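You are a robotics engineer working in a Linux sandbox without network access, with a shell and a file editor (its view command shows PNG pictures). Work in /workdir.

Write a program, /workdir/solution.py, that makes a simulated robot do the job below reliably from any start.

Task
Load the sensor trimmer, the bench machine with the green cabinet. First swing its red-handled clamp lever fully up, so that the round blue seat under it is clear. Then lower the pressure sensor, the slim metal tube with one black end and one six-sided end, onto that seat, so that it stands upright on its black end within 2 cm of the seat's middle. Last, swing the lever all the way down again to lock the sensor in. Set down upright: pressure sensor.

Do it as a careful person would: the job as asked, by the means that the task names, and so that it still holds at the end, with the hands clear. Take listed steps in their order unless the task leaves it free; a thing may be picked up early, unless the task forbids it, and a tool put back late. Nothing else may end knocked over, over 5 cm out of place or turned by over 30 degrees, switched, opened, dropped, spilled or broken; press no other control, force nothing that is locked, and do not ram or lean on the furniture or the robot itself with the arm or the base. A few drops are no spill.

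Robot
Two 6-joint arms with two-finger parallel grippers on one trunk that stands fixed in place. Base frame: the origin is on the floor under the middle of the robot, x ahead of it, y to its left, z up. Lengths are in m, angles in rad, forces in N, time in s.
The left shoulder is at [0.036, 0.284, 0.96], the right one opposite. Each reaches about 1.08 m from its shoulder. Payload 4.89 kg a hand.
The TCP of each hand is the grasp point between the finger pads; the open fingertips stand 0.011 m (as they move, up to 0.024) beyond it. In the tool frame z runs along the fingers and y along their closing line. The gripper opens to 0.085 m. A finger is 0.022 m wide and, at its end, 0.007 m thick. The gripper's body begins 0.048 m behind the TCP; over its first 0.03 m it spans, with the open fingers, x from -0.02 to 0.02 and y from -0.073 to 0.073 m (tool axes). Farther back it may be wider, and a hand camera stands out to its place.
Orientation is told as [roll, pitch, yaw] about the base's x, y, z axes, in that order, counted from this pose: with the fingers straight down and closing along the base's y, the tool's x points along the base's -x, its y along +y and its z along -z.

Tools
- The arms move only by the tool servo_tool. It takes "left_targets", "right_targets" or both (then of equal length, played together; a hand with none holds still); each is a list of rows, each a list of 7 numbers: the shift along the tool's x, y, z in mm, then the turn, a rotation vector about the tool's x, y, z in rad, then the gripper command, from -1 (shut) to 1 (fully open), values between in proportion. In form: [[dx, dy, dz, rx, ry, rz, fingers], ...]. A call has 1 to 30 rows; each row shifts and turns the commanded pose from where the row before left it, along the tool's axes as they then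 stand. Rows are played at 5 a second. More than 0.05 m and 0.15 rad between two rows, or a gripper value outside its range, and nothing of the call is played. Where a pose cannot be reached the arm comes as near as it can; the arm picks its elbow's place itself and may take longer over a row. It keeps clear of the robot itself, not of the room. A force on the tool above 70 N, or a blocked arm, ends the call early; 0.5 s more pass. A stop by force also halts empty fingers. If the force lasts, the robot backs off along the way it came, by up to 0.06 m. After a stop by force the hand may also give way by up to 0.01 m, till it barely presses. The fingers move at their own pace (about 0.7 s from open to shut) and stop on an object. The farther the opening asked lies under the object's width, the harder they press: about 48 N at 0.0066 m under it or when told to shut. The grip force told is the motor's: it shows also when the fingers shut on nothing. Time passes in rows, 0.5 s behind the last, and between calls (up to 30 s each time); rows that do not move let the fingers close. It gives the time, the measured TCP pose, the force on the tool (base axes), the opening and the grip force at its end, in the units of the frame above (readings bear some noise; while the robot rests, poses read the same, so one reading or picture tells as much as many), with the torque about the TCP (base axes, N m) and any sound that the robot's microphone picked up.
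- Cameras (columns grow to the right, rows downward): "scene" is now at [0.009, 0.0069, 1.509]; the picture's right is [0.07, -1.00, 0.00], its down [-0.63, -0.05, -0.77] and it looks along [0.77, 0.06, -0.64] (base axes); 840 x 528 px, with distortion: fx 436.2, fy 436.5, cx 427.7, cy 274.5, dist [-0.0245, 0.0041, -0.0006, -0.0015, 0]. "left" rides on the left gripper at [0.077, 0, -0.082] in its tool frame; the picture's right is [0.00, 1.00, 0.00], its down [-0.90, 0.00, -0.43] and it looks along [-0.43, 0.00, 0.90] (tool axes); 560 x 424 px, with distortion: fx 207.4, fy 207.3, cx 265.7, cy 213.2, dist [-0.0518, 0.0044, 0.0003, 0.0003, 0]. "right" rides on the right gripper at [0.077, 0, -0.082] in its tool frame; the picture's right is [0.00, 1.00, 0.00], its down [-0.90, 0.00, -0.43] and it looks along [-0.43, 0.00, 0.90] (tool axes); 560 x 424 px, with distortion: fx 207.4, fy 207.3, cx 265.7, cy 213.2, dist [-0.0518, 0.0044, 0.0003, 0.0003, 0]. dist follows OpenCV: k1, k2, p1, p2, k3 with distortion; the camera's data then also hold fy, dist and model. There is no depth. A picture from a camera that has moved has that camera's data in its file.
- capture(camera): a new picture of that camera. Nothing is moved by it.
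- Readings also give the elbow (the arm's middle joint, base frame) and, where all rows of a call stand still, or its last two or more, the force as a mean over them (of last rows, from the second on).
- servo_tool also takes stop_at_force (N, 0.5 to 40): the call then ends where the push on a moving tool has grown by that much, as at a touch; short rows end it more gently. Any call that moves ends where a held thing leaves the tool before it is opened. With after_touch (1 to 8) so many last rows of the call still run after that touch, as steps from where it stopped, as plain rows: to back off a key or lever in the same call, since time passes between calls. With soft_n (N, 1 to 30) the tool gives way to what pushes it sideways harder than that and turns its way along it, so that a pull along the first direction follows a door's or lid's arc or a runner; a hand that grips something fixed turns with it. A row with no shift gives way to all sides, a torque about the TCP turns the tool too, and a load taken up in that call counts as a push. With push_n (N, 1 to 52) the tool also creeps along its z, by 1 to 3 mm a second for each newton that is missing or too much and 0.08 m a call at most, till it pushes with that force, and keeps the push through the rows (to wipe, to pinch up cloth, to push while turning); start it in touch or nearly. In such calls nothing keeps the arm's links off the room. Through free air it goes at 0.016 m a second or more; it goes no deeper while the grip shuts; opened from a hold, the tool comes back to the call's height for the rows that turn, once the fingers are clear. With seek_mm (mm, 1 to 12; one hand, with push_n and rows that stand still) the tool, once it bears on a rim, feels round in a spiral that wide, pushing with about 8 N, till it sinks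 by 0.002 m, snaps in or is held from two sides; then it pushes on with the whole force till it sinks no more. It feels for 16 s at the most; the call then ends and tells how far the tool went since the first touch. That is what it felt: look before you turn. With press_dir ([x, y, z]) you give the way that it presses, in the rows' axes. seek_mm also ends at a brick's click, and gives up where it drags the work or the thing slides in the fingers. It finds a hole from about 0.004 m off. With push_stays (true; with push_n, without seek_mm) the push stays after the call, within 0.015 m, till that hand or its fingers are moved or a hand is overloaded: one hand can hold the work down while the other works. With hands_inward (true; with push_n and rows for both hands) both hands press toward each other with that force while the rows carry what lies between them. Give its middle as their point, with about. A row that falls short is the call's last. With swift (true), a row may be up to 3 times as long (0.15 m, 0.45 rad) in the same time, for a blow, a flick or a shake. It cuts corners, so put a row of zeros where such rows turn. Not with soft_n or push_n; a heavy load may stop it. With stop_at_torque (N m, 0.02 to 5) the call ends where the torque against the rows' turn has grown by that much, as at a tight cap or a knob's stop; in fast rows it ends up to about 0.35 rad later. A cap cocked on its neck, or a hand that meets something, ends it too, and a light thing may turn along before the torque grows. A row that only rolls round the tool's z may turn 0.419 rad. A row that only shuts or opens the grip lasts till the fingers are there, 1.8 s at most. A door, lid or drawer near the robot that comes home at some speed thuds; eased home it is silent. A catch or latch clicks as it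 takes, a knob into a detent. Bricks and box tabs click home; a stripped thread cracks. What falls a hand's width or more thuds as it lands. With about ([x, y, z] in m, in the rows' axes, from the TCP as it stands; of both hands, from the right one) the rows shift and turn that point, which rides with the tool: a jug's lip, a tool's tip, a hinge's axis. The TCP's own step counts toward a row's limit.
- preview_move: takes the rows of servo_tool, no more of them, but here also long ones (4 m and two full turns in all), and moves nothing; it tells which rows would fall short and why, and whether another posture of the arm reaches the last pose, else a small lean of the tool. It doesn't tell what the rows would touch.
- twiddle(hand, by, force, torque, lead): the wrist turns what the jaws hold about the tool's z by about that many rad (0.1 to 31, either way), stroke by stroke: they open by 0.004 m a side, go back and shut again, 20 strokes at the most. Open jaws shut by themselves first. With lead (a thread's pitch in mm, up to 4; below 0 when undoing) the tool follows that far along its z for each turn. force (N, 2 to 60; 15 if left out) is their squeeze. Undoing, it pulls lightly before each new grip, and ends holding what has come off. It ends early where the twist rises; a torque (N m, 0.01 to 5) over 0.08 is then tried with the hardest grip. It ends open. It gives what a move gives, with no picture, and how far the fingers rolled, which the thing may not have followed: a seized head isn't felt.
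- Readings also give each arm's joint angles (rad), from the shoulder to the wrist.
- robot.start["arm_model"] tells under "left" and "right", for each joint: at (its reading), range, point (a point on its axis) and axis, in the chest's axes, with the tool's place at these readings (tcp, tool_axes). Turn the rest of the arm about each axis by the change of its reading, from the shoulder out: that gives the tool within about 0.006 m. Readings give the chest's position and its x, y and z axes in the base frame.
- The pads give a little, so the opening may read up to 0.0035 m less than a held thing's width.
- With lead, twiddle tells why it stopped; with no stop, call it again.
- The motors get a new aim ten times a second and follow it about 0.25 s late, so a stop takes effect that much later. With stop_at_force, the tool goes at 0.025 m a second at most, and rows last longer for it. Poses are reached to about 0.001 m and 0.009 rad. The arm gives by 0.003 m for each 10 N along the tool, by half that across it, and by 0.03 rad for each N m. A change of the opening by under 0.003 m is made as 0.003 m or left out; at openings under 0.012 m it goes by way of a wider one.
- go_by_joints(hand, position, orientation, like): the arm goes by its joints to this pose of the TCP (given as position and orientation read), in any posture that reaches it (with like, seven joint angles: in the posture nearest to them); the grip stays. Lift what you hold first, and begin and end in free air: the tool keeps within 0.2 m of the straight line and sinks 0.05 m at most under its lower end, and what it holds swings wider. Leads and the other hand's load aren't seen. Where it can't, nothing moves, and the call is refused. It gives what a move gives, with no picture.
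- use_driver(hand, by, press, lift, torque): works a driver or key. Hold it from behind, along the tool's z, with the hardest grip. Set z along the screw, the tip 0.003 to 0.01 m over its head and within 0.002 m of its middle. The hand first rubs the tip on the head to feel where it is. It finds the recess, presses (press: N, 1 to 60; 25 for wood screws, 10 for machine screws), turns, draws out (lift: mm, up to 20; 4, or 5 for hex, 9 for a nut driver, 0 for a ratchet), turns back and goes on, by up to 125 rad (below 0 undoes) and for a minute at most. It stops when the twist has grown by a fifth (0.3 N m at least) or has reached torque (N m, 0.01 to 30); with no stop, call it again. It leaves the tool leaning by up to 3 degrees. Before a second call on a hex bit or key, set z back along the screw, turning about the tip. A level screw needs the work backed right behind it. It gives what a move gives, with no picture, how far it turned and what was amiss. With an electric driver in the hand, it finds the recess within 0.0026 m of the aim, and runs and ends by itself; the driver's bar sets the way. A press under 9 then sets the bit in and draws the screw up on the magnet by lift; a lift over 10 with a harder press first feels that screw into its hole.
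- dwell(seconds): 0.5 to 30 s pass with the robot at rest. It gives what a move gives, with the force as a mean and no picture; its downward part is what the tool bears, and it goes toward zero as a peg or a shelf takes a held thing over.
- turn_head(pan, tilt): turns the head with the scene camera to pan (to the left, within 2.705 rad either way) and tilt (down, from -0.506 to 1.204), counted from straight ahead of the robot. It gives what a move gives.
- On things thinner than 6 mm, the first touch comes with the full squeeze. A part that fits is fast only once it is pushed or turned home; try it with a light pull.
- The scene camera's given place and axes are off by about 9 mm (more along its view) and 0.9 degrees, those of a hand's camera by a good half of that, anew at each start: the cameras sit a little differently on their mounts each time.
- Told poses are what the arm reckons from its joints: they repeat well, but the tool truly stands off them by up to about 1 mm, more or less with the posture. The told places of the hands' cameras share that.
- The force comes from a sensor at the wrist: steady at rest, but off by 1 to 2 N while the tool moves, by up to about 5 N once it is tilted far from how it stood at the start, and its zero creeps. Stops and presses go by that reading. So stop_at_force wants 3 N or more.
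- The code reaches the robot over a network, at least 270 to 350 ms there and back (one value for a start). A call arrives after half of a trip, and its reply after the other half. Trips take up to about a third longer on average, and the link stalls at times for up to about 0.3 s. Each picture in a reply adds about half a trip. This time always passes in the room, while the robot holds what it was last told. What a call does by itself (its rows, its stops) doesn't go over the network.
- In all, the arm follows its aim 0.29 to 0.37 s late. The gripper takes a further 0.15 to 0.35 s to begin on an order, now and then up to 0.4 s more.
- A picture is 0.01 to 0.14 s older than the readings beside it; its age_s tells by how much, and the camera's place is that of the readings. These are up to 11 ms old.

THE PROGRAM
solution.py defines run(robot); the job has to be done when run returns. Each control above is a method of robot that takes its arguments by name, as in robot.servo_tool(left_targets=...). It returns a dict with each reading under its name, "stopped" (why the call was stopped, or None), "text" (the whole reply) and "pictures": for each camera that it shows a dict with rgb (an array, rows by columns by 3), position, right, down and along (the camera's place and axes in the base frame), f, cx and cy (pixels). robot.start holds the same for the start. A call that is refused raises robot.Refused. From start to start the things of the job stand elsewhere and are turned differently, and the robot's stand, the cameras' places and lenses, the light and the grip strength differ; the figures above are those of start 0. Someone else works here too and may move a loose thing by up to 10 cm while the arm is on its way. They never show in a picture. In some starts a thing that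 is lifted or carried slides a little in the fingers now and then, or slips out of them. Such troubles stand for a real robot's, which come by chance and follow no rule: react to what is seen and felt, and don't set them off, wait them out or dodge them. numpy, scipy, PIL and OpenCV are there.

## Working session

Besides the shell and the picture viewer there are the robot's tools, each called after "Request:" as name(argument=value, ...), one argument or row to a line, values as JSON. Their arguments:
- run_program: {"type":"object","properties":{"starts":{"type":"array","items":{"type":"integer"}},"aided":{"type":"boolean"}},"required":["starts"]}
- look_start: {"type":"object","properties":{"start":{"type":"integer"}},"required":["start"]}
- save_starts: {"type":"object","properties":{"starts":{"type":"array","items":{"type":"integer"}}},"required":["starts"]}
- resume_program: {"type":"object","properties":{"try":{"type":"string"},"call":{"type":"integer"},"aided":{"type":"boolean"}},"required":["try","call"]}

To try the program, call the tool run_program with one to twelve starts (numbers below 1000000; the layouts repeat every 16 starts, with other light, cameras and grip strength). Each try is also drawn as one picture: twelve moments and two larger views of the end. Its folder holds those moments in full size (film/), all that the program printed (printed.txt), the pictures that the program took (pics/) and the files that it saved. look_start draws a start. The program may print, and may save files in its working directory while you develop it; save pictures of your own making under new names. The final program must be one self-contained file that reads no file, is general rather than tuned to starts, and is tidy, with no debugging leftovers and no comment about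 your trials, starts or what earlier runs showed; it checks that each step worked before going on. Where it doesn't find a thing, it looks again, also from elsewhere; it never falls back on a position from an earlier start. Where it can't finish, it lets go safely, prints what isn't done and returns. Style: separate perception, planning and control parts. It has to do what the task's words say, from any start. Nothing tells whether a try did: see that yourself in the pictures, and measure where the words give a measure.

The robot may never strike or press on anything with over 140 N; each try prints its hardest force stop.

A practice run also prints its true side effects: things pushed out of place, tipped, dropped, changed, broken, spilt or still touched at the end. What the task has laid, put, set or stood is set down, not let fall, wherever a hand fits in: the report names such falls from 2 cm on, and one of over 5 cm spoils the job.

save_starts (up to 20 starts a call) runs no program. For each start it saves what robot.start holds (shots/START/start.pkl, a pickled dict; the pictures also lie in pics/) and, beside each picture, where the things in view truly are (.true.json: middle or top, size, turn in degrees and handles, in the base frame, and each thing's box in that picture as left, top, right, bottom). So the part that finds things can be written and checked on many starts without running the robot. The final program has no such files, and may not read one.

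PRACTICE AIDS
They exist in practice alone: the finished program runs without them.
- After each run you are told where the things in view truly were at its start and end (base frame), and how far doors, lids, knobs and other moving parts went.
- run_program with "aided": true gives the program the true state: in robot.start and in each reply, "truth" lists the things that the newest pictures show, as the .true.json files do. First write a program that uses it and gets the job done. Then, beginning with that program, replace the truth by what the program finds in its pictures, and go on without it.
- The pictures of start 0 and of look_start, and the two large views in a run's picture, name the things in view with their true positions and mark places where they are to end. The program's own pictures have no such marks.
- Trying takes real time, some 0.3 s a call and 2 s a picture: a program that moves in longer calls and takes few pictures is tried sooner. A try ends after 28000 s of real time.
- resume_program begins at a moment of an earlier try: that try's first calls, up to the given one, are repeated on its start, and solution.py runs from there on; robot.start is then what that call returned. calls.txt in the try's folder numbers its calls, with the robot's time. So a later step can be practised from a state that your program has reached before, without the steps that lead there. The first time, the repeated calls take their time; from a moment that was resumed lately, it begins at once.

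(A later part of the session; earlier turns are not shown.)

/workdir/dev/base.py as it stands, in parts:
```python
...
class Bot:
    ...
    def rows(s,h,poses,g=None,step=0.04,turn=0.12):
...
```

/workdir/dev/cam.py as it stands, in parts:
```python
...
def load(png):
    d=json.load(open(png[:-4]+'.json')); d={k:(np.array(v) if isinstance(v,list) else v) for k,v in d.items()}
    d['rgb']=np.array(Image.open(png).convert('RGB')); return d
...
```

Request:
run_program(
  starts=[9,10,11,12,13,14,15,16,20,21],
  aided=true,
)

```text
start 9: the program ran to its end; ended at 96 s after 60 calls; force stops 0; side effects: test sensor tipped; picture: runs/007_start9/film.png
truly, at the start (base frame, m): sensor trimmer clamp lever middle [0.816, 0.066, 0.947], turned to -0.0 degrees (shut 0.0, open 88.0); pressure sensor middle [0.538, 0.193, 0.853], turned 63.0 degrees; sensor trimmer nest top [0.84, 0.066, 0.85], turned 0.0 degrees
truly, at the end (base frame, m): sensor trimmer clamp lever middle [0.816, 0.066, 0.947], turned to -0.0 degrees (shut 0.0, open 88.0); pressure sensor middle [0.738, -0.056, 0.854], turned 157.0 degrees; sensor trimmer nest top [0.84, 0.066, 0.85], turned 0.0 degrees; motor capacitor middle [0.622, 0.48, 0.86], turned -90.0 degrees; motor capacitor middle [0.622, 0.55, 0.86], turned -90.0 degrees
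truly, parts that move: sensor trimmer clamp lever turns from 0 (shut) to 88 (open) degrees: -0 at the start, -0 to -0 on the way, -0 at the end; sensor trimmer start button slides from 0 (shut) to 5 (open) mm: -0 at the start, -0 to -0 on the way, -0 at the end; sensor trimmer trim switch turns from 0 (shut) to 90 (open) degrees: 0 at the start, 0 to 0 on the way, 0 at the end; capacitor meter start button slides from 0 (shut) to 5 (open) mm: -0 at the start, -0 to -0 on the way, -0 at the end; capacitor meter discharge button slides from 0 (shut) to 5 (open) mm: -0 at the start, -0 to -0 on the way, -0 at the end; sensor trimmer power switch turns from 0 (shut) to 90 (open) degrees: -0 at the start, -0 to -0 on the way, -0 at the end; capacitor meter power switch turns from 0 (shut) to 90 (open) degrees: -0 at the start, -0 to -0 on the way, -0 at the end; electrical bench sensors drawer slides from 0 (shut) to 363 (open) mm: 0 at the start, 0 to 0 on the way, 0 at the end

start 10: the program ran to its end; ended at 95 s after 60 calls; force stops 0; side effects: test sensor tipped; picture: runs/007_start10/film.png
truly, at the start (base frame, m): sensor trimmer clamp lever middle [0.816, 0.066, 0.947], turned to -0.0 degrees (shut 0.0, open 88.0); pressure sensor middle [0.638, -0.094, 0.853], turned 155.0 degrees; sensor trimmer nest top [0.84, 0.066, 0.85], turned 0.0 degrees
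truly, at the end (base frame, m): sensor trimmer clamp lever middle [0.816, 0.066, 0.947], turned to -0.0 degrees (shut 0.0, open 88.0); pressure sensor middle [0.745, -0.06, 0.854], turned -144.0 degrees; sensor trimmer nest top [0.84, 0.066, 0.85], turned 0.0 degrees; motor capacitor middle [0.59, 0.47, 0.86], turned -90.0 degrees; motor capacitor middle [0.59, 0.4, 0.86], turned -90.0 degrees
truly, parts that move: sensor trimmer clamp lever turns from 0 (shut) to 88 (open) degrees: -0 at the start, -0 to -0 on the way, -0 at the end; sensor trimmer start button slides from 0 (shut) to 5 (open) mm: -0 at the start, -0 to -0 on the way, -0 at the end; sensor trimmer trim switch turns from 0 (shut) to 90 (open) degrees: 0 at the start, 0 to 0 on the way, 0 at the end; capacitor meter start button slides from 0 (shut) to 5 (open) mm: -0 at the start, -0 to -0 on the way, -0 at the end; capacitor meter discharge button slides from 0 (shut) to 5 (open) mm: -0 at the start, -0 to -0 on the way, -0 at the end; sensor trimmer power switch turns from 0 (shut) to 90 (open) degrees: -0 at the start, -0 to -0 on the way, -0 at the end; capacitor meter power switch turns from 0 (shut) to 90 (open) degrees: -0 at the start, -0 to -0 on the way, -0 at the end; electrical bench sensors drawer slides from 0 (shut) to 363 (open) mm: 0 at the start, 0 to 0 on the way, 0 at the end

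start 11: the program ran to its end; ended at 102 s after 60 calls; force stops 0; side effects: test sensor tipped; picture: runs/007_start11/film.png
truly, at the start (base frame, m): sensor trimmer clamp lever middle [0.866, 0.066, 0.947], turned to -0.0 degrees (shut 0.0, open 88.0); pressure sensor middle [0.602, -0.168, 0.853], turned -24.0 degrees; sensor trimmer nest top [0.89, 0.066, 0.85], turned 0.0 degrees
truly, at the end (base frame, m): sensor trimmer clamp lever middle [0.866, 0.066, 0.947], turned to -0.0 degrees (shut 0.0, open 88.0); pressure sensor middle [0.654, -0.165, 0.832], turned 39.0 degrees; sensor trimmer nest top [0.89, 0.066, 0.85], turned 0.0 degrees; motor capacitor middle [0.64, 0.41, 0.86], turned -90.0 degrees; motor capacitor middle [0.64, 0.34, 0.86], turned -90.0 degrees
truly, parts that move: sensor trimmer clamp lever turns from 0 (shut) to 88 (open) degrees: -0 at the start, -0 to -0 on the way, -0 at the end; sensor trimmer start button slides from 0 (shut) to 5 (open) mm: -0 at the start, -0 to -0 on the way, -0 at the end; sensor trimmer trim switch turns from 0 (shut) to 90 (open) degrees: 0 at the start, 0 to 0 on the way, 0 at the end; capacitor meter start button slides from 0 (shut) to 5 (open) mm: -0 at the start, -0 to -0 on the way, -0 at the end; capacitor meter discharge button slides from 0 (shut) to 5 (open) mm: -0 at the start, -0 to -0 on the way, -0 at the end; sensor trimmer power switch turns from 0 (shut) to 90 (open) degrees: -0 at the start, -0 to -0 on the way, -0 at the end; capacitor meter power switch turns from 0 (shut) to 90 (open) degrees: -0 at the start, -0 to -0 on the way, -0 at the end; electrical bench sensors drawer slides from 0 (shut) to 363 (open) mm: 0 at the start, 0 to 0 on the way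, 0 at the end

start 12: the program ran to its end; ended at 98 s after 60 calls; force stops 0; side effects: test sensor tipped; picture: runs/007_start12/film.png
truly, at the start (base frame, m): sensor trimmer clamp lever middle [0.816, 0.066, 0.947], turned to -0.0 degrees (shut 0.0, open 88.0); pressure sensor middle [0.536, -0.008, 0.853], turned 163.0 degrees; sensor trimmer nest top [0.84, 0.066, 0.85], turned 0.0 degrees
truly, at the end (base frame, m): sensor trimmer clamp lever middle [0.816, 0.066, 0.947], turned to -0.0 degrees (shut 0.0, open 88.0); pressure sensor middle [0.723, -0.067, 0.854], turned -22.0 degrees; sensor trimmer nest top [0.84, 0.066, 0.85], turned 0.0 degrees; motor capacitor middle [0.59, 0.539, 0.86], turned -90.0 degrees; motor capacitor middle [0.59, 0.609, 0.86], turned -90.0 degrees
truly, parts that move: sensor trimmer clamp lever turns from 0 (shut) to 88 (open) degrees: -0 at the start, -0 to -0 on the way, -0 at the end; sensor trimmer start button slides from 0 (shut) to 5 (open) mm: -0 at the start, -0 to -0 on the way, -0 at the end; capacitor meter start button slides from 0 (shut) to 5 (open) mm: -0 at the start, -0 to -0 on the way, -0 at the end; sensor trimmer trim switch turns from 0 (shut) to 90 (open) degrees: 0 at the start, 0 to 0 on the way, 0 at the end; capacitor meter discharge button slides from 0 (shut) to 5 (open) mm: -0 at the start, -0 to -0 on the way, -0 at the end; sensor trimmer power switch turns from 0 (shut) to 90 (open) degrees: -0 at the start, -0 to -0 on the way, -0 at the end; capacitor meter power switch turns from 0 (shut) to 90 (open) degrees: -0 at the start, -0 to -0 on the way, -0 at the end; electrical bench sensors drawer slides from 0 (shut) to 363 (open) mm: 0 at the start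, 0 to 0 on the way, 0 at the end

start 13: the program ran to its end; ended at 95 s after 60 calls; force stops 0; side effects: test sensor tipped; picture: runs/007_start13/film.png
truly, at the start (base frame, m): sensor trimmer clamp lever middle [0.866, -0.034, 0.947], turned to -0.0 degrees (shut 0.0, open 88.0); pressure sensor middle [0.615, -0.095, 0.853], turned 0.0 degrees; sensor trimmer nest top [0.89, -0.034, 0.85], turned 0.0 degrees
truly, at the end (base frame, m): sensor trimmer clamp lever middle [0.866, -0.034, 0.947], turned to -0.0 degrees (shut 0.0, open 88.0); pressure sensor middle [0.753, -0.198, 0.854], turned 65.0 degrees; sensor trimmer nest top [0.89, -0.034, 0.85], turned 0.0 degrees; motor capacitor middle [0.64, 0.435, 0.86], turned -90.0 degrees; motor capacitor middle [0.64, 0.505, 0.86], turned -90.0 degrees
truly, parts that move: sensor trimmer clamp lever turns from 0 (shut) to 88 (open) degrees: -0 at the start, -0 to -0 on the way, -0 at the end; sensor trimmer start button slides from 0 (shut) to 5 (open) mm: -0 at the start, -0 to -0 on the way, -0 at the end; capacitor meter start button slides from 0 (shut) to 5 (open) mm: -0 at the start, -0 to -0 on the way, -0 at the end; sensor trimmer trim switch turns from 0 (shut) to 90 (open) degrees: 0 at the start, 0 to 0 on the way, 0 at the end; capacitor meter discharge button slides from 0 (shut) to 5 (open) mm: -0 at the start, -0 to -0 on the way, -0 at the end; sensor trimmer power switch turns from 0 (shut) to 90 (open) degrees: -0 at the start, -0 to -0 on the way, -0 at the end; capacitor meter power switch turns from 0 (shut) to 90 (open) degrees: -0 at the start, -0 to -0 on the way, -0 at the end; electrical bench sensors drawer slides from 0 (shut) to 363 (open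) mm: 0 at the start, 0 to 0 on the way, 0 at the end

start 14: the program ran to its end; ended at 91 s after 60 calls; force stops 0; side effects: none; picture: runs/007_start14/film.png
truly, at the start (base frame, m): sensor trimmer clamp lever middle [0.816, 0.016, 0.947], turned to -0.0 degrees (shut 0.0, open 88.0); pressure sensor middle [0.64, -0.113, 0.853], turned -22.0 degrees; sensor trimmer nest top [0.84, 0.016, 0.85], turned 0.0 degrees; motor capacitor middle [0.59, 0.26, 0.86], turned -90.0 degrees; motor capacitor middle [0.59, 0.33, 0.86], turned -90.0 degrees
truly, at the end (base frame, m): sensor trimmer clamp lever middle [0.816, 0.016, 0.947], turned to -0.0 degrees (shut 0.0, open 88.0); pressure sensor middle [0.623, -0.062, 0.853], turned -31.0 degrees; sensor trimmer nest top [0.84, 0.016, 0.85], turned 0.0 degrees; motor capacitor middle [0.59, 0.33, 0.86], turned -90.0 degrees
truly, parts that move: sensor trimmer clamp lever turns from 0 (shut) to 88 (open) degrees: -0 at the start, -0 to -0 on the way, -0 at the end; sensor trimmer start button slides from 0 (shut) to 5 (open) mm: -0 at the start, -0 to -0 on the way, -0 at the end; sensor trimmer trim switch turns from 0 (shut) to 90 (open) degrees: 0 at the start, 0 to 0 on the way, 0 at the end; capacitor meter start button slides from 0 (shut) to 5 (open) mm: -0 at the start, -0 to -0 on the way, -0 at the end; capacitor meter discharge button slides from 0 (shut) to 5 (open) mm: -0 at the start, -0 to -0 on the way, -0 at the end; sensor trimmer power switch turns from 0 (shut) to 90 (open) degrees: -0 at the start, -0 to -0 on the way, -0 at the end; capacitor meter power switch turns from 0 (shut) to 90 (open) degrees: -0 at the start, -0 to -0 on the way, -0 at the end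; electrical bench sensors drawer slides from 0 (shut) to 363 (open) mm: 0 at the start, 0 to 0 on the way, 0 at the end

start 15: the program ran to its end; ended at 92 s after 60 calls; force stops 0; side effects: test sensor tipped; picture: runs/007_start15/film.png
truly, at the start (base frame, m): sensor trimmer clamp lever middle [0.866, 0.066, 0.947], turned to -0.0 degrees (shut 0.0, open 88.0); pressure sensor middle [0.704, 0.067, 0.853], turned 109.0 degrees; sensor trimmer nest top [0.89, 0.066, 0.85], turned 0.0 degrees
truly, at the end (base frame, m): sensor trimmer clamp lever middle [0.866, 0.066, 0.947], turned to -0.0 degrees (shut 0.0, open 88.0); pressure sensor middle [0.654, 0.012, 0.832], turned 113.0 degrees; sensor trimmer nest top [0.89, 0.066, 0.85], turned 0.0 degrees; motor capacitor middle [0.64, 0.405, 0.86], turned -90.0 degrees
truly, parts that move: sensor trimmer clamp lever turns from 0 (shut) to 88 (open) degrees: -0 at the start, -0 to -0 on the way, -0 at the end; sensor trimmer start button slides from 0 (shut) to 5 (open) mm: -0 at the start, -0 to -0 on the way, -0 at the end; sensor trimmer trim switch turns from 0 (shut) to 90 (open) degrees: 0 at the start, 0 to 0 on the way, 0 at the end; capacitor meter start button slides from 0 (shut) to 5 (open) mm: -0 at the start, -0 to -0 on the way, -0 at the end; capacitor meter discharge button slides from 0 (shut) to 5 (open) mm: -0 at the start, -0 to -0 on the way, -0 at the end; sensor trimmer power switch turns from 0 (shut) to 90 (open) degrees: -0 at the start, -0 to -0 on the way, -0 at the end; capacitor meter power switch turns from 0 (shut) to 90 (open) degrees: -0 at the start, -0 to -0 on the way, -0 at the end; electrical bench sensors drawer slides from 0 (shut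) to 363 (open) mm: 0 at the start, 0 to 0 on the way, 0 at the end

start 16: the program ran to its end; ended at 95 s after 60 calls; force stops 0; side effects: test sensor tipped; picture: runs/007_start16/film.png
truly, at the start (base frame, m): sensor trimmer clamp lever middle [0.816, -0.034, 0.947], turned to -0.0 degrees (shut 0.0, open 88.0); pressure sensor middle [0.583, 0.172, 0.853], turned -113.0 degrees; sensor trimmer nest top [0.84, -0.034, 0.85], turned 0.0 degrees
truly, at the end (base frame, m): sensor trimmer clamp lever middle [0.816, -0.034, 0.947], turned to -0.0 degrees (shut 0.0, open 88.0); pressure sensor middle [0.731, -0.173, 0.854], turned 18.0 degrees; sensor trimmer nest top [0.84, -0.034, 0.85], turned 0.0 degrees; motor capacitor middle [0.552, 0.38, 0.86], turned -90.0 degrees; motor capacitor middle [0.552, 0.45, 0.86], turned -90.0 degrees
truly, parts that move: sensor trimmer clamp lever turns from 0 (shut) to 88 (open) degrees: -0 at the start, -0 to -0 on the way, -0 at the end; sensor trimmer start button slides from 0 (shut) to 5 (open) mm: -0 at the start, -0 to -0 on the way, -0 at the end; sensor trimmer trim switch turns from 0 (shut) to 90 (open) degrees: 0 at the start, 0 to 0 on the way, 0 at the end; capacitor meter start button slides from 0 (shut) to 5 (open) mm: -0 at the start, -0 to -0 on the way, -0 at the end; capacitor meter discharge button slides from 0 (shut) to 5 (open) mm: -0 at the start, -0 to -0 on the way, -0 at the end; sensor trimmer power switch turns from 0 (shut) to 90 (open) degrees: -0 at the start, -0 to -0 on the way, -0 at the end; capacitor meter power switch turns from 0 (shut) to 90 (open) degrees: -0 at the start, -0 to -0 on the way, -0 at the end; electrical bench capacitors drawer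 slides from 0 (shut) to 363 (open) mm: 0 at the start, 0 to 0 on the way, 0 at the end

start 20: the program ran to its end; ended at 106 s after 60 calls; force stops 0; side effects: test sensor tipped; picture: runs/007_start20/film.png
truly, at the start (base frame, m): sensor trimmer clamp lever middle [0.816, 0.016, 0.947], turned to -0.0 degrees (shut 0.0, open 88.0); pressure sensor middle [0.58, 0.076, 0.853], turned -78.0 degrees; sensor trimmer nest top [0.84, 0.016, 0.85], turned 0.0 degrees
truly, at the end (base frame, m): sensor trimmer clamp lever middle [0.816, 0.016, 0.947], turned to -0.0 degrees (shut 0.0, open 88.0); pressure sensor middle [0.607, -0.203, 0.832], turned -167.0 degrees; sensor trimmer nest top [0.84, 0.016, 0.85], turned 0.0 degrees; motor capacitor middle [0.59, 0.457, 0.86], turned -90.0 degrees; motor capacitor middle [0.59, 0.387, 0.86], turned -90.0 degrees
truly, parts that move: sensor trimmer clamp lever turns from 0 (shut) to 88 (open) degrees: -0 at the start, -0 to -0 on the way, -0 at the end; sensor trimmer start button slides from 0 (shut) to 5 (open) mm: -0 at the start, -0 to -0 on the way, -0 at the end; sensor trimmer trim switch turns from 0 (shut) to 90 (open) degrees: 0 at the start, 0 to 0 on the way, 0 at the end; capacitor meter start button slides from 0 (shut) to 5 (open) mm: -0 at the start, -0 to -0 on the way, -0 at the end; capacitor meter discharge button slides from 0 (shut) to 5 (open) mm: -0 at the start, -0 to -0 on the way, -0 at the end; sensor trimmer power switch turns from 0 (shut) to 90 (open) degrees: -0 at the start, -0 to -0 on the way, -0 at the end; capacitor meter power switch turns from 0 (shut) to 90 (open) degrees: -0 at the start, -0 to -0 on the way, -0 at the end; electrical bench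 sensors drawer slides from 0 (shut) to 363 (open) mm: 0 at the start, 0 to 0 on the way, 0 at the end

start 21: the program ran to its end; ended at 96 s after 60 calls; force stops 0; side effects: test sensor tipped; picture: runs/007_start21/film.png
truly, at the start (base frame, m): sensor trimmer clamp lever middle [0.816, 0.016, 0.947], turned to -0.0 degrees (shut 0.0, open 88.0); pressure sensor middle [0.568, -0.341, 0.853], turned 172.0 degrees; sensor trimmer nest top [0.84, 0.016, 0.85], turned 0.0 degrees; motor capacitor middle [0.59, 0.315, 0.86], turned -90.0 degrees
truly, at the end (base frame, m): sensor trimmer clamp lever middle [0.816, 0.016, 0.947], turned to -0.0 degrees (shut 0.0, open 88.0); pressure sensor middle [0.734, -0.147, 0.854], turned 149.0 degrees; sensor trimmer nest top [0.84, 0.016, 0.85], turned 0.0 degrees; motor capacitor middle [0.59, 0.385, 0.86], turned -90.0 degrees; motor capacitor middle [0.59, 0.315, 0.86], turned -90.0 degrees
truly, parts that move: sensor trimmer clamp lever turns from 0 (shut) to 88 (open) degrees: -0 at the start, -0 to -0 on the way, -0 at the end; sensor trimmer start button slides from 0 (shut) to 5 (open) mm: -0 at the start, -0 to -0 on the way, -0 at the end; sensor trimmer trim switch turns from 0 (shut) to 90 (open) degrees: 0 at the start, 0 to 0 on the way, 0 at the end; capacitor meter start button slides from 0 (shut) to 5 (open) mm: -0 at the start, -0 to -0 on the way, -0 at the end; capacitor meter discharge button slides from 0 (shut) to 5 (open) mm: -0 at the start, -0 to -0 on the way, -0 at the end; sensor trimmer power switch turns from 0 (shut) to 90 (open) degrees: -0 at the start, -0 to -0 on the way, -0 at the end; capacitor meter power switch turns from 0 (shut) to 90 (open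) degrees: -0 at the start, -0 to -0 on the way, -0 at the end; electrical bench sensors drawer slides from 0 (shut) to 363 (open) mm: 0 at the start, 0 to 0 on the way, 0 at the end
```

```bash
cd /workdir
for d in runs/007_start*; do echo "$d $(grep -E '^(up_|plate_|held|lift|carry|down)' $d/log.txt | sed -e 's/array//g' | sed -E 's/^([a-z_]+) .*gap ([0-9.]+) .*\| S (.*)/\1 \2 \3/' | grep -E '^(held|lift|carry)' | sed -E 's/^([a-z])[a-z]* ([0-9.]+) .*\], \(\[(.*)\]\), ([0-9]+)\)/\3,\4;/; s/[ .]//g' | tr -d '\n')"; done; python3 - <<'EOF'
import pickle,glob,numpy as np
from PIL import Image, ImageDraw
fs=sorted(glob.glob('runs/007_start*/data.pkl'))
for f in fs:
    D=pickle.load(open(f,'rb')); c=np.array([d['sensor']['centre'] for d in D if d['tag'].startswith(('cal','up_')) and d['sensor']]); print(f[9:17],'moved',np.ptp(c,axis=0),D[-1]['sensor'])
D=pickle.load(open(fs[3],'rb'))
sel=[d for d in D if d['tag'] in('cal','up_far','plate_near','ly_survey','ly_far','ly_near')]
sel=sel[:5]+sel[-4:]
M=Image.new('RGB',(1680,1272))
for k,d in enumerate(sel): M.paste(Image.fromarray(d['pic']['rgb']),((k%3)*560,(k//3)*424))
M.save('pics/z.png')
EOF
```

```text
runs/007_start10 -0,-0,-12,0;0,0,-12,0;-0,-0,-12,0;-1,-0,-12,0;-0,-1,-12,0;0,-0,-11,0;0,-0,-11,0;1,0,-12,0;1,1,-12,0;1,0,-12,0;0,0,-12,0;4,-6,-9,47;
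runs/007_start11 -0,1,-12,0;-0,0,-12,0;-0,1,-12,0;-1,0,-12,0;-1,1,-12,0;-0,0,-11,0;-0,0,-11,0;-1,0,-12,0;0,0,-12,0;-0,0,-12,0;-0,0,-12,0;-5,7,-8,47;
runs/007_start12 0,0,-12,1;1,-0,-12,1;0,-0,-11,1;-1,0,-12,1;-0,0,-12,1;-0,-0,-12,1;-0,-0,-12,1;-0,0,-12,0;-0,0,-12,0;-1,0,-12,0;-1,1,-13,0;3,10,-7,47;
runs/007_start13 1,1,-11,0;1,1,-12,0;1,1,-11,0;1,1,-11,0;1,1,-12,0;1,0,-11,0;1,0,-11,0;0,0,-12,0;0,0,-12,0;0,0,-12,0;1,0,-11,0;-8,4,-8,47;
runs/007_start14 -1,-1,-12,0;-0,-0,-12,0;-0,-1,-12,0;0,-1,-12,0;11,-4,-33,11;11,-4,-33,11;11,-4,-33,11;0,-1,-12,0;0,-1,-12,0;0,-0,-12,0;8,-3,-56,5;4,-4,-63,8;
runs/007_start15 0,-0,-12,0;0,-0,-12,0;1,-1,-12,0;0,-0,-12,0;1,-1,-12,0;0,-0,-13,0;0,-0,-13,0;0,-0,-12,0;0,-0,-11,0;0,-0,-12,0;0,-0,-12,0;-8,-2,-8,47;
runs/007_start16 -0,0,-13,0;-0,-1,-12,0;-0,-1,-12,0;-0,-0,-12,0;-0,-0,-12,0;-1,0,-13,0;-1,0,-13,0;0,-1,-12,0;0,1,-12,0;0,0,-12,0;-0,-1,-13,0;-2,7,-9,41;
runs/007_start20 0,0,-12,0;1,0,-12,0;1,1,-12,0;0,-0,-11,0;-0,-0,-12,0;-0,0,-12,0;-0,0,-12,0;1,-0,-12,0;0,-0,-12,0;1,1,-12,0;-0,1,-12,0;-2,8,-9,47;
runs/007_start21 0,-0,-11,1;-0,-0,-11,1;-1,-1,-12,1;0,0,-11,1;-0,0,-11,1;0,-0,-11,1;0,-0,-11,1;-0,1,-12,0;-0,0,-12,0;-1,-1,-12,0;-0,-1,-12,0;-6,-8,-7,47;
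runs/007_start9 0,-1,-12,0;0,-0,-12,0;-0,-1,-12,0;-0,-1,-12,0;-0,-1,-12,0;-1,-0,-12,0;-1,-0,-12,0;0,-0,-12,0;0,-1,-11,0;0,-0,-12,1;0,-0,-12,1;-3,-9,-8,46;
start10/ moved [0. 0. 0.] {'name': 'pressure sensor', 'centre': [0.745, -0.06, 0.854], 'size': [0.026, 0.026, 0.066], 'yaw': -144.0, 'tilt': 90, 'foot_top_z': [0.837, 0.871]}
start11/ moved [0. 0. 0.] {'name': 'pressure sensor', 'centre': [0.654, -0.165, 0.832], 'size': [0.026, 0.026, 0.066], 'yaw': 39.0, 'tilt': 90, 'foot_top_z': [0.815, 0.849]}
start12/ moved [0. 0. 0.] {'name': 'pressure sensor', 'centre': [0.723, -0.067, 0.854], 'size': [0.026, 0.026, 0.066], 'yaw': -22.0, 'tilt': 90, 'foot_top_z': [0.837, 0.871]}
start13/ moved [0. 0. 0.] {'name': 'pressure sensor', 'centre': [0.753, -0.198, 0.854], 'size': [0.026, 0.026, 0.066], 'yaw': 65.0, 'tilt': 90, 'foot_top_z': [0.837, 0.871]}
start14/ moved [0. 0. 0.] {'name': 'pressure sensor', 'centre': [0.623, -0.062, 0.853], 'size': [0.026, 0.026, 0.066], 'yaw': -31.0, 'tilt': 0, 'foot_top_z': [0.82, 0.886]}
start15/ moved [0. 0. 0.] {'name': 'pressure sensor', 'centre': [0.654, 0.012, 0.832], 'size': [0.026, 0.026, 0.066], 'yaw': 113.0, 'tilt': 90, 'foot_top_z': [0.815, 0.849]}
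start16/ moved [0. 0. 0.] {'name': 'pressure sensor', 'centre': [0.731, -0.173, 0.854], 'size': [0.026, 0.026, 0.066], 'yaw': 18.0, 'tilt': 90, 'foot_top_z': [0.837, 0.871]}
start20/ moved [0. 0. 0.] {'name': 'pressure sensor', 'centre': [0.607, -0.203, 0.832], 'size': [0.026, 0.026, 0.066], 'yaw': -167.0, 'tilt': 90, 'foot_top_z': [0.815, 0.849]}
start21/ moved [0. 0. 0.] {'name': 'pressure sensor', 'centre': [0.734, -0.147, 0.854], 'size': [0.026, 0.026, 0.066], 'yaw': 149.0, 'tilt': 90, 'foot_top_z': [0.837, 0.871]}
start9/d moved [0. 0. 0.] {'name': 'pressure sensor', 'centre': [0.738, -0.056, 0.854], 'size': [0.026, 0.026, 0.066], 'yaw': 157.0, 'tilt': 90, 'foot_top_z': [0.837, 0.871]}
```

View /workdir/pics/z.png

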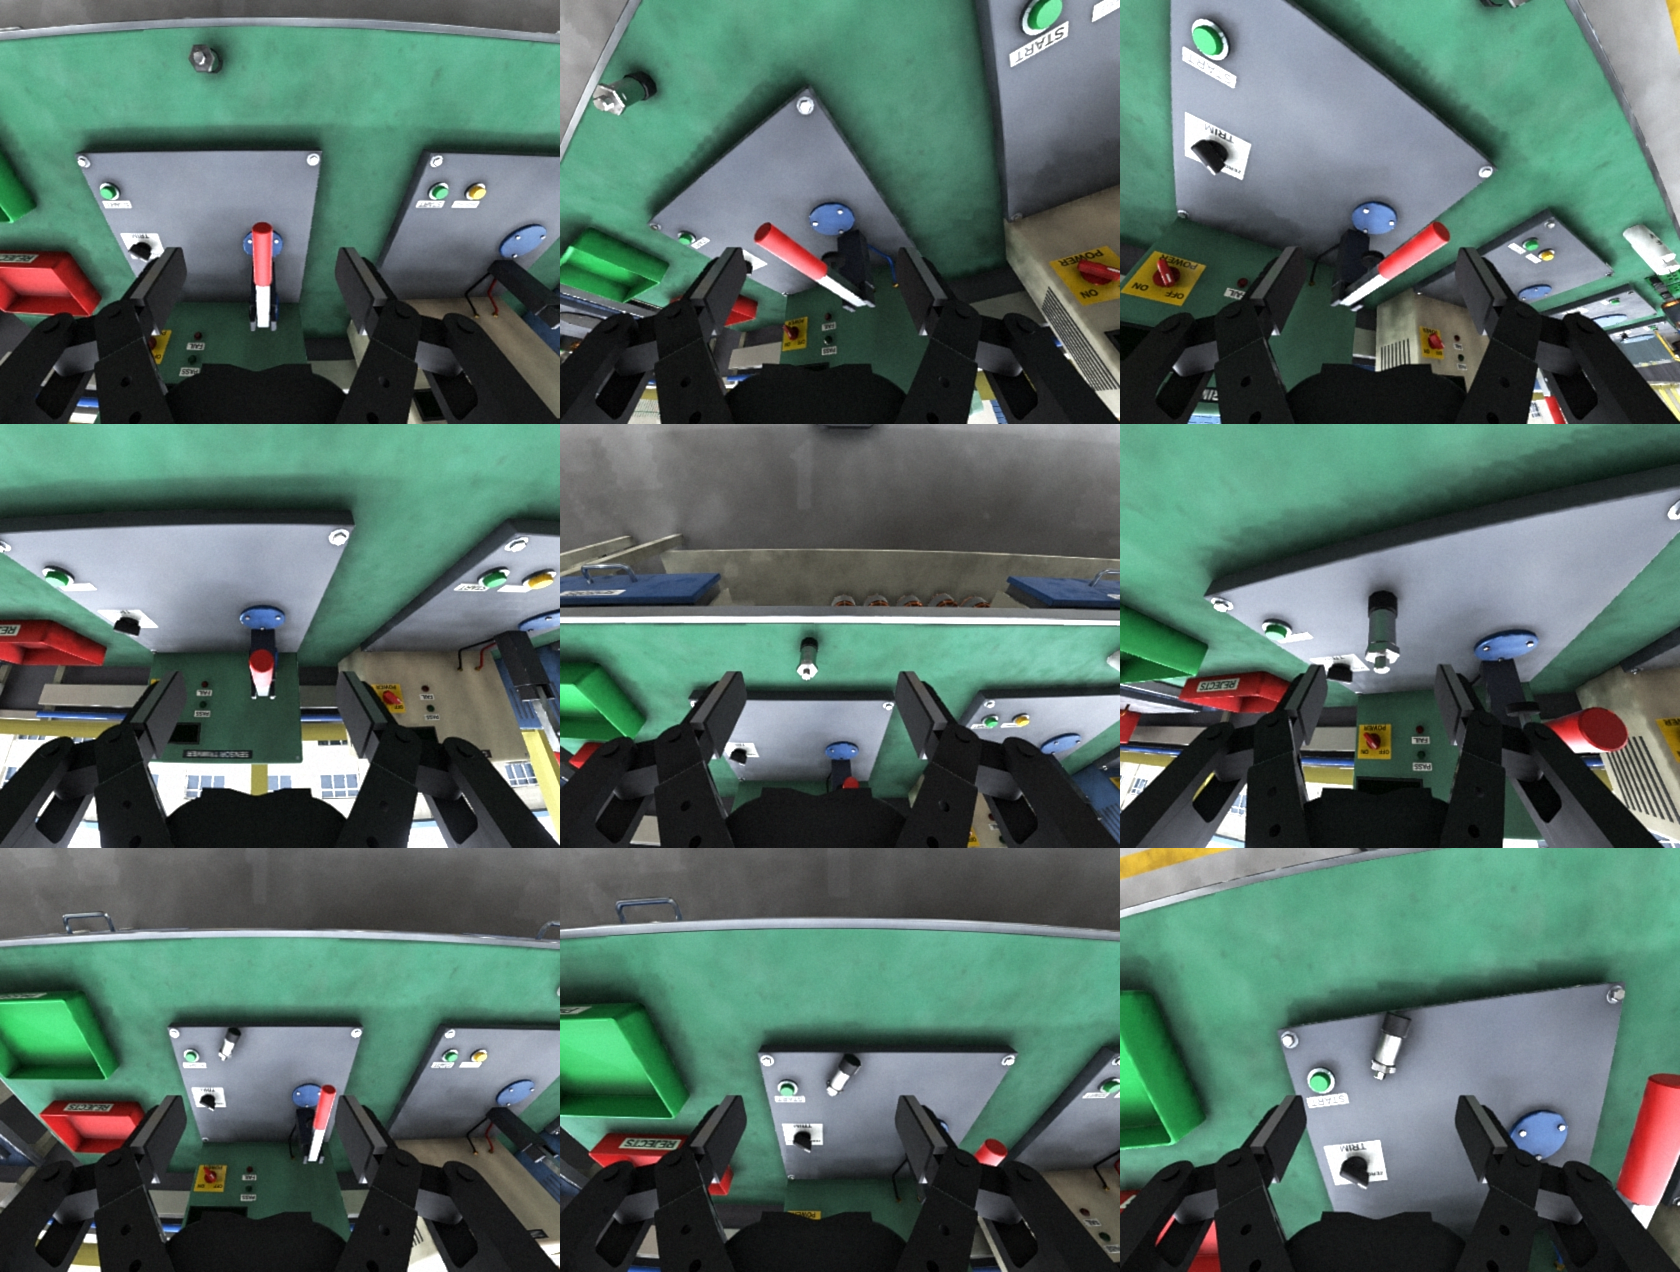

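```bash
mkdir -p /workdir/dev/src; cd /workdir/dev; cat > src/a_model.py <<'EOF'
"""Load the sensor trimmer: lever up, pressure sensor upright on the seat, lever down.

Parts: the things' shapes, perception, planning, control, and the job itself.
Lengths are in metres; angles are in degrees unless a name says otherwise.
"""

import itertools
from dataclasses import dataclass, replace

import cv2
import numpy as np
from scipy.optimize import least_squares
from scipy.spatial.transform import Rotation

# ----------------------------------------------------------------------------
# Shapes of the things
# ----------------------------------------------------------------------------

UP = np.array([0.0, 0.0, 1.0])

# The trimmer, in its own axes: origin in the middle of the seat's top, x toward the cabinet.
SEAT_RADIUS = 0.036
PLATE_TOP = -0.008
BENCH_TOP = -0.030
PLATE_X, PLATE_Y = (-0.170, 0.190), (-0.280, 0.080)
BENCH_X, BENCH_Y = (-0.330, 0.190), (-0.750, 0.750)
PIVOT = np.array([0.064, 0.0, 0.101])
LEVER_OPEN = 88.0
HANDLE_SPAN = (0.089, 0.180)
HANDLE_RADIUS = 0.011

# The sensor's parts as (from, to, radius), along its axis from the black end.
FOOT = (0.000, 0.015, 0.0120)
TUBE = (0.015, 0.044, 0.0105)
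HEXAGON = (0.044, 0.054, 0.0123)
SPIGOT = (0.054, 0.066, 0.0055)
SENSOR_LENGTH = SPIGOT[1]
SENSOR_RADIUS = FOOT[2]


class Failure(Exception):
    """A step cannot be finished."""


def unit(vectors):
    return vectors / np.maximum(np.linalg.norm(vectors, axis=-1, keepdims=True), 1e-12)


def turn(axis, degrees):
    return Rotation.from_euler(axis, degrees, degrees=True).as_matrix()


def direction(heading, rise=0.0):
    """Unit vectors with that heading about z and that rise over the level."""
    heading, rise = np.broadcast_arrays(np.radians(heading), np.radians(rise))
    return np.stack([np.cos(rise) * np.cos(heading), np.cos(rise) * np.sin(heading), np.sin(rise)], -1)


def heading_of(vector):
    return float(np.degrees(np.arctan2(vector[1], vector[0])))


def angle_between(a, b):
    return float(np.degrees(np.arccos(np.clip(unit(a) @ unit(b), -1.0, 1.0))))


@dataclass(frozen=True)
class Machine:
    """Where the trimmer stands, and its lever's angle."""
    seat: np.ndarray
    yaw: float
    lever: float = 0.0

    def to_base(self, points):
        return self.seat + np.asarray(points) @ turn("z", self.yaw).T

    def to_own(self, points):
        return (np.asarray(points) - self.seat) @ turn("z", self.yaw)

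    def lever_point(self, angle, radius):
        return self.to_base(PIVOT + radius * direction(180.0, angle))

    def ground(self, points):
        """Height of the bench, the plate or the seat under these points."""
        x, y, _ = np.moveaxis(self.to_own(points), -1, 0)
        on_plate = (x > PLATE_X[0]) & (x < PLATE_X[1]) & (y > PLATE_Y[0]) & (y < PLATE_Y[1])
        level = np.where(on_plate, PLATE_TOP, BENCH_TOP)
        return self.seat[2] + np.where(np.hypot(x, y) < SEAT_RADIUS, 0.0, level)


@dataclass(frozen=True)
class Sensor:
    """The middle of the black end's face, the axis from there, and how well a picture bore it out."""
    foot: np.ndarray
    axis: np.ndarray
    score: float = 0.0

    def at(self, along):
        return self.foot + along * self.axis

    @property
    def middle(self):
        return self.at(SENSOR_LENGTH / 2)

    @property
    def tilt(self):
        return angle_between(self.axis, UP)

    @property
    def lying(self):
        return self.tilt > 45.0


EOF
cat > src/b_view.py <<'EOF'
# ----------------------------------------------------------------------------
# Perception
# ----------------------------------------------------------------------------

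NO_MOUNT_ERROR = np.zeros(6)


class View:
    """A picture with its camera. `mount` is the camera's shift and turn (rad) off its told place."""

    def __init__(self, picture, mount=NO_MOUNT_ERROR):
        self.picture = picture
        told = np.array([picture["right"], picture["down"], picture["along"]], float).T
        self.position = np.asarray(picture["position"], float) + told @ mount[:3]
        self.axes = told @ Rotation.from_rotvec(mount[3:]).as_matrix()
        self.focal = np.array([picture["f"], picture.get("fy", picture["f"])], float)
        self.centre = np.array([picture["cx"], picture["cy"]], float)
        self.dist = np.asarray(picture.get("dist", np.zeros(5)), float)
        self.rgb = np.asarray(picture["rgb"], np.uint8)
        self._layers = {}

    def project(self, points):
        """Pixels of points; far outside the picture for those behind or beside the camera."""
        local = (points - self.position) @ self.axes
        depth = np.maximum(local[..., 2], 1e-6)
        x, y = local[..., 0] / depth, local[..., 1] / depth
        r2 = x * x + y * y
        k1, k2, p1, p2, k3 = self.dist
        radial = 1 + r2 * (k1 + r2 * (k2 + r2 * k3))
        bent = np.stack([x * radial + 2 * p1 * x * y + p2 * (r2 + 2 * x * x),
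                         y * radial + 2 * p2 * x * y + p1 * (r2 + 2 * y * y)], -1)
        return np.where((r2 < 6.0)[..., None], bent * self.focal + self.centre, -1e3)

    def camera_rays(self, pixels):
        """Unit rays through pixels, in the camera's axes."""
        matrix = np.array([[self.focal[0], 0, self.centre[0]], [0, self.focal[1], self.centre[1]], [0, 0, 1]])
        flat = cv2.undistortPointsIter(np.asarray(pixels, float).reshape(-1, 1, 2), matrix, self.dist,
                                       None, None, (cv2.TERM_CRITERIA_COUNT, 20, 0))[:, 0]
        return unit(np.c_[flat, np.ones(len(flat))])

    def rays(self, pixels):
        return self.camera_rays(pixels) @ self.axes.T

    def inside(self, pixels, margin=2):
        size = np.array(self.rgb.shape[1::-1])
        return np.all((pixels >= margin) & (pixels <= size - 1 - margin), -1)

    def layer(self, name, blur=0.7):
        """The picture as colours, or as the amount of one colour, smoothed."""
        if (name, blur) not in self._layers:
            rgb = cv2.GaussianBlur(self.rgb.astype(np.float32), (0, 0), 0.6)
            red, green, blue = cv2.split(rgb)
            level = rgb.max(-1) + 30.0
            image = {"colour": lambda: rgb / 255.0,
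                     "red": lambda: np.clip((red - np.maximum(green, blue)) / level / 0.35, 0, 1),
                     "blue": lambda: np.clip(((blue - (red + 2 * green) / 3) / level - 0.08) / 0.2, 0, 1),
                     "green": lambda: np.clip((green - (2 * red + blue) / 3) / level / 0.12, 0, 1)}[name]()
            self._layers[name, blur] = cv2.GaussianBlur(image, (0, 0), blur)
        return self._layers[name, blur]

    def read(self, name, pixels, blur=0.7):
        """A layer's values at an array of pixels, shaped (poses, samples, 2)."""
        image, pixels = self.layer(name, blur), np.ascontiguousarray(pixels, np.float32)
        return np.concatenate([cv2.remap(image, pixels[i:i + 30000], None, cv2.INTER_LINEAR)
                               for i in range(0, len(pixels), 30000)])


def outline(view, start, axis, length, radius, along=6, around=5):
    """Points on cylinders' outlines as the view shows them, with outward normals in the picture.

    Gives {"left", "right", "start", "end"}: (pixels, normals), each shaped (cylinders, samples, 2).
    """
    sight = view.position - start
    height = np.sum(sight * axis, -1, keepdims=True)
    across = sight - height * axis
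    toward = unit(across)
    side = np.cross(axis, toward)
    graze = np.arccos(np.clip(radius / np.linalg.norm(across, axis=-1, keepdims=True), 0, 1))
    share, sweep = (np.arange(along) + 0.5) / along, (2 * np.arange(around) + 1) / around - 1

    def rim_angles(face_seen):
        return np.where(face_seen, np.pi + sweep * (np.pi - graze), sweep * graze)

    pieces = {"left": (graze + 0 * share, share * length, None),
              "right": (-graze + 0 * share, share * length, None),
              "start": (rim_angles(height < 0), np.zeros(around), -1),
              "end": (rim_angles(height > length), np.full(around, length), 1)}
    middle = view.project(start + axis * length / 2)[:, None]
    found = {}
    for name, (angle, level, end) in pieces.items():
        radial = np.cos(angle)[..., None] * toward[:, None] + np.sin(angle)[..., None] * side[:, None]
        points = start[:, None] + level[:, None] * axis[:, None] + radius * radial
        tangent = axis[:, None] if end is None else np.cross(axis[:, None], radial)
        pixels = view.project(points)
        normals = unit(view.project(points + 1e-4 * tangent) - pixels)[..., ::-1] * [1, -1]
        normals *= np.sign(np.sum(normals * (pixels - middle), -1, keepdims=True))
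        found[name] = pixels, normals
    return found


def join(pieces):
    pixels, normals = zip(*pieces)
    return np.concatenate(pixels, 1), np.concatenate(normals, 1)


def climb(score, guess, steps, rounds):
    """Pattern search for the parameters with the best score; the steps halve `rounds` times."""
    best, steps = np.array(guess, float), np.array(steps, float)
    pattern = np.array(list(itertools.product(*[(0, -1, 1) if step else (0,) for step in steps])))
    for _ in range(rounds):
        for _ in range(8):
            values = score(best + pattern * steps)
            winner = int(np.argmax(values))
            best = best + pattern[winner] * steps
            if winner == 0:
                break
        steps = steps / 2
    return best, float(values[winner])


EOF
cat > src/c_calib.py <<'EOF'
def matched_rays(views):
    """Rays (camera axes) to the same spots of the room, for each pair of views."""
    sift = cv2.SIFT_create(nfeatures=2500, contrastThreshold=0.012, enable_precise_upscale=True)
    features = []
    for view in views:
        grey = cv2.cvtColor(view.rgb, cv2.COLOR_RGB2GRAY)
        points, marks = sift.detectAndCompute(grey, None)
        if len(points) < 10:
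            raise Failure("a hand camera shows too little")
        features.append((view.camera_rays([point.pt for point in points]),
                         np.sqrt(marks / marks.sum(1, keepdims=True))))
    pairs = []
    for i, j in itertools.combinations(range(len(views)), 2):
        (rays_i, marks_i), (rays_j, marks_j) = features[i], features[j]
        base = unit(views[j].position - views[i].position)
        world_i, world_j = rays_i @ views[i].axes.T, rays_j @ views[j].axes.T
        possible = np.abs(unit(np.cross(base, world_i)) @ world_j.T) < 0.06
        possible &= (world_i @ base)[:, None] > world_j @ base - 0.02
        possible &= rays_i @ rays_j.T < np.cos(0.015)
        unlike = np.where(possible, np.sqrt(np.maximum(2 - 2 * marks_i @ marks_j.T, 0)), 9.0)
        nearest, two_best = unlike.argmin(1), np.partition(unlike, 1, axis=1)
        keep = (two_best[:, 0] < np.minimum(0.8 * two_best[:, 1], 0.5))
        keep &= unlike.argmin(0)[nearest] == np.arange(len(nearest))
        pairs.append((i, j, rays_i[keep], rays_j[nearest[keep]]))
    return pairs


def find_mount(pictures):
    """How a hand camera sits off its told place: the error that makes matched rays meet."""
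    pairs = matched_rays([View(picture) for picture in pictures])
    spread = np.array([0.004] * 3 + [0.007] * 3)

    def misses(scaled):
        views = [View(picture, scaled * spread) for picture in pictures]
        pixels = []
        for i, j, rays_i, rays_j in pairs:
            base = unit(views[j].position - views[i].position)
            a, b = rays_i @ views[i].axes.T, rays_j @ views[j].axes.T
            plane_a, plane_b = np.cross(base, a), np.cross(base, b)
            size = np.sqrt(np.sum(plane_a ** 2 + plane_b ** 2, -1))
            pixels.append(np.sum(plane_a * b, -1) / size * views[i].focal[0])
        return np.concatenate(pixels + [0.3 * scaled])

    scaled = np.zeros(6)
    for tolerance in (2.0, 1.0, 0.4):
        scaled = least_squares(misses, scaled, loss="cauchy", f_scale=tolerance).x
    return scaled * spread, int(np.sum(np.abs(misses(scaled)[:-6]) < 0.7))


EOF
cat > src/d_machine.py <<'EOF'
def colour_edge(view, colour, edge, reach):
    """How clearly an outline has the colour just inside and not just outside (0 to 1)."""
    pixels, normals = edge
    inner = view.read(colour, pixels - reach * normals, 0.6 * reach)
    outer = view.read(colour, pixels + reach * normals, 0.6 * reach)
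    return np.mean(inner - outer, 1)


def machine_scores(view, poses, reach):
    """Scores of the blue seat and of the red handle, for rows of (x, y, z, yaw, lever angle)."""
    seats, yaws, levers = poses[:, :3], poses[:, 3], poses[:, 4]
    upright = np.tile(UP, (len(poses), 1))
    disc = outline(view, seats + PLATE_TOP * UP, upright, -PLATE_TOP, SEAT_RADIUS, around=16)
    axis = direction(yaws + 180.0, levers)
    start = seats + PIVOT[0] * direction(yaws) + PIVOT[2] * UP + HANDLE_SPAN[0] * axis
    handle = outline(view, start, axis, HANDLE_SPAN[1] - HANDLE_SPAN[0], HANDLE_RADIUS, along=10, around=7)
    return (colour_edge(view, "blue", join([disc["start"], disc["end"]]), reach),
            colour_edge(view, "red", join(handle.values()), reach))


def fit_machine(views, guess, stages):
    """The trimmer's pose that best fits the views; stages are (reach in px, first steps)."""
    pose = np.r_[guess.seat, guess.yaw, guess.lever]
    for reach, steps in stages:
        def score(poses):
            return np.mean([sum(machine_scores(view, poses, reach)) / 2 for view in views], 0)
        pose, value = climb(score, pose, steps, 4)
    return Machine(pose[:3], pose[3], pose[4]), value


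def cabinet_green(view, machine):
    """How green the place is where this machine's cabinet would be."""
    y, z = np.meshgrid(np.linspace(-0.10, 0.05, 5), np.linspace(0.03, 0.15, 4))
    front = machine.to_base(np.stack([np.full(y.size, PLATE_X[1]), y.ravel(), z.ravel()], -1))
    return float(view.read("green", view.project(front)[None]).mean())


def spot_machine(view):
    """The trimmer anywhere in one picture: a blue disc under a red handle, before a green cabinet."""
    count, _, stats, centres = cv2.connectedComponentsWithStats((view.layer("blue") > 0.5).astype(np.uint8))
    found = []
    for (_, _, width, height, area), centre in zip(stats[1:], centres[1:]):
        distance = view.focal[0] * 2 * SEAT_RADIUS / max(width, height)
        if area < 0.25 * width * height or not 0.2 < distance < 2.0:
            continue
        ray = view.rays([centre])[0]
        poses = np.array([[*(view.position + ray * distance * scale), yaw, lever]
                          for scale in np.arange(0.8, 1.5, 0.05) for yaw in range(-60, 61, 6)
                          for lever in (0.0, LEVER_OPEN)])
        pose = poses[np.argmax(sum(machine_scores(view, poses, 2.0)))]
        guess = Machine(pose[:3], pose[3], pose[4])
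        if cabinet_green(view, guess) > 0.3:
            found.append(slide_machine(view, guess))
    machine, value = max(found, key=lambda entry: entry[1], default=(None, 0.0))
    return machine, value


def slide_machine(view, guess):
    """Fit to one picture, stepping across and along the line of sight."""
    sight = unit(guess.seat - view.position)
    side = unit(np.cross(sight, UP))
    frame = np.array([side, np.cross(sight, side), sight])

    def poses(rows):
        return np.c_[guess.seat + rows[:, :3] @ frame, guess.yaw + rows[:, 3], np.full(len(rows), guess.lever)]

    row = np.zeros(4)
    for reach, steps in ((2.0, [0.006, 0.006, 0.04, 6]), (1.2, [0.002, 0.002, 0.02, 2])):
        row, value = climb(lambda rows: sum(machine_scores(view, poses(rows), reach)) / 2, row, steps, 3)
    pose = poses(row[None])[0]
    return Machine(pose[:3], pose[3], pose[4]), value


EOF
cat > lib.py <<'EOF'
import glob,pickle,time,json
exec(''.join(open(f).read() for f in sorted(glob.glob('/workdir/dev/src/*.py'))))
np.set_printoptions(precision=2,suppress=True,linewidth=200)
EOF
cat > t_mach.py <<'EOF'
exec(open('lib.py').read())
for s in range(16):
    d=pickle.load(open(f'../shots/{s}/start.pkl','rb')); T={t['name']:t for t in json.load(open(f'../shots/{s}/pics/000_scene.true.json'))['things']}
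    t=time.time(); m,v=spot_machine(View(d['pictures']['scene']))
    print(s,'scene',(m.seat-T['sensor trimmer nest']['top'])*1000,'%.1f %.0f v=%.2f g=%.2f %.1fs'%(m.yaw,m.lever,v,cabinet_green(View(d['pictures']['scene']),m),time.time()-t))
for f in sorted(glob.glob('../runs/007_start*/data.pkl')):
    D=pickle.load(open(f,'rb')); pics=[d['pic'] for d in D if d['tag']=='cal']; N=D[0]['N']
    t=time.time(); mount,n=find_mount(pics); t=time.time()-t
    out=[]
    for mt in (NO_MOUNT_ERROR,mount):
        views=[View(p,mt) for p in pics]
        m,v=fit_machine(views,Machine(N+[0.004,-0.004,0.003],2.0),[(3,[.004,.004,.004,3,0]),(1.2,[.001,.001,.001,1,0])])
        out.append('%s yaw %.2f v %.2f'%((m.seat-N)*1000,m.yaw,v))
    print(f[12:19],n,mount[:3]*1000,np.degrees(mount[3:]),'%.1fs'%t,*out,sep=' | ')
EOF
python3 t_mach.py
```

```text
0 scene [-5.31  7.54 -1.83] 0.5 0 v=0.52 g=0.92 0.7s
1 scene [  0.33 -18.5  -14.04] -1.0 0 v=0.50 g=0.95 0.7s
2 scene [15.11 -6.57 -7.64] -2.0 0 v=0.50 g=0.80 0.5s
3 scene [ 368.18   35.19 -275.31] -9.0 0 v=0.38 g=0.67 0.5s
4 scene [ 10.97  -9.57 -16.87] -2.0 0 v=0.44 g=0.94 0.4s
5 scene [ 11.1   -1.17 -14.94] 0.0 0 v=0.46 g=0.92 0.6s
6 scene [ 6.18 12.26 15.49] 0.5 0 v=0.50 g=0.93 0.8s
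7 scene [18.29 -0.14 -5.86] -0.5 0 v=0.54 g=0.95 0.4s
8 scene [ 29.85  -5.63 -38.46] -0.5 0 v=0.48 g=0.95 0.4s
9 scene [34.95  7.55 -1.42] 1.0 0 v=0.54 g=0.87 0.4s
10 scene [ 14.08  -5.96 -21.05] -0.5 0 v=0.54 g=0.94 0.6s
11 scene [-10.3   -0.24   0.47] -1.0 0 v=0.52 g=0.96 0.7s
12 scene [ 21.75  15.15 -31.12] 0.0 0 v=0.51 g=0.95 0.5s
13 scene [13.97  8.64 -4.56] 0.5 0 v=0.50 g=0.93 0.9s
14 scene [1.9  2.31 3.39] 0.0 0 v=0.56 g=0.95 0.8s
15 scene [ 483.     23.27 -386.96] -15.0 0 v=0.39 g=0.62 0.5s
start10 | 149 | [-0.32 -3.67  0.31] | [-0.21 -0.18 -0.17] | 0.5s | [-1.25  1.38  3.25] yaw 0.12 v 0.43 | [ 1.   -0.38 -0.37] yaw -0.38 v 0.42
start11 | 178 | [ 2.23 -1.93  8.65] | [-0.48  0.26  0.43] | 1.0s | [-4.63 -3.88  2.13] yaw -0.25 v 0.36 | [-1.88 -0.75 -0.25] yaw 0.00 v 0.41
start12 | 124 | [ 3.34  1.48 -9.59] | [-0.37  0.    0.13] | 0.7s | [ 1.13 -5.38 -5.62] yaw -0.62 v 0.28 | [-1.63  0.25 -0.38] yaw 0.62 v 0.31
start13 | 149 | [ 3.76  1.74 -4.44] | [-0.    0.23 -0.08] | 0.7s | [-1.75 -4.25 -4.62] yaw -0.38 v 0.43 | [-2.62  0.63 -1.5 ] yaw 0.12 v 0.45
start14 | 131 | [ 1.35 -3.76 -2.14] | [-0.29 -0.24  0.12] | 0.4s | [-1.25  1.63  1.37] yaw 0.25 v 0.47 | [-2.75  2.   -0.88] yaw 0.25 v 0.45
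start15 | 123 | [0.7  3.33 3.03] | [-0.24  0.57 -0.3 ] | 0.4s | [ 0.87 -6.   -3.12] yaw -0.88 v 0.33 | [ 0.62 -0.88  0.62] yaw 0.75 v 0.32
start16 | 143 | [-4.4  -2.05  7.4 ] | [0.22 0.02 0.11] | 0.5s | [-0.25  3.62  5.75] yaw -0.25 v 0.41 | [ 0.63 -0.13  0.62] yaw -0.25 v 0.41
start20 | 136 | [-0.25  0.38 -8.63] | [ 0.21 -0.02 -0.08] | 0.5s | [-1.38  1.38 -2.  ] yaw 0.38 v 0.35 | [ 0.62  0.38 -0.75] yaw -0.25 v 0.39
start21 | 142 | [-0.39 -1.19  1.  ] | [ 0.24  0.48 -0.58] | 0.4s | [ 0.88 -3.5   3.  ] yaw -1.00 v 0.37 | [-0.88 -0.63  0.25] yaw 0.00 v 0.38
start9/ | 107 | [ 3.64  0.74 -2.64] | [-0.43 -1.02 -0.4 ] | 0.4s | [-0.87  1.75 -2.38] yaw 0.75 v 0.47 | [ 0.38 -0.63  1.25] yaw -0.50 v 0.45
```

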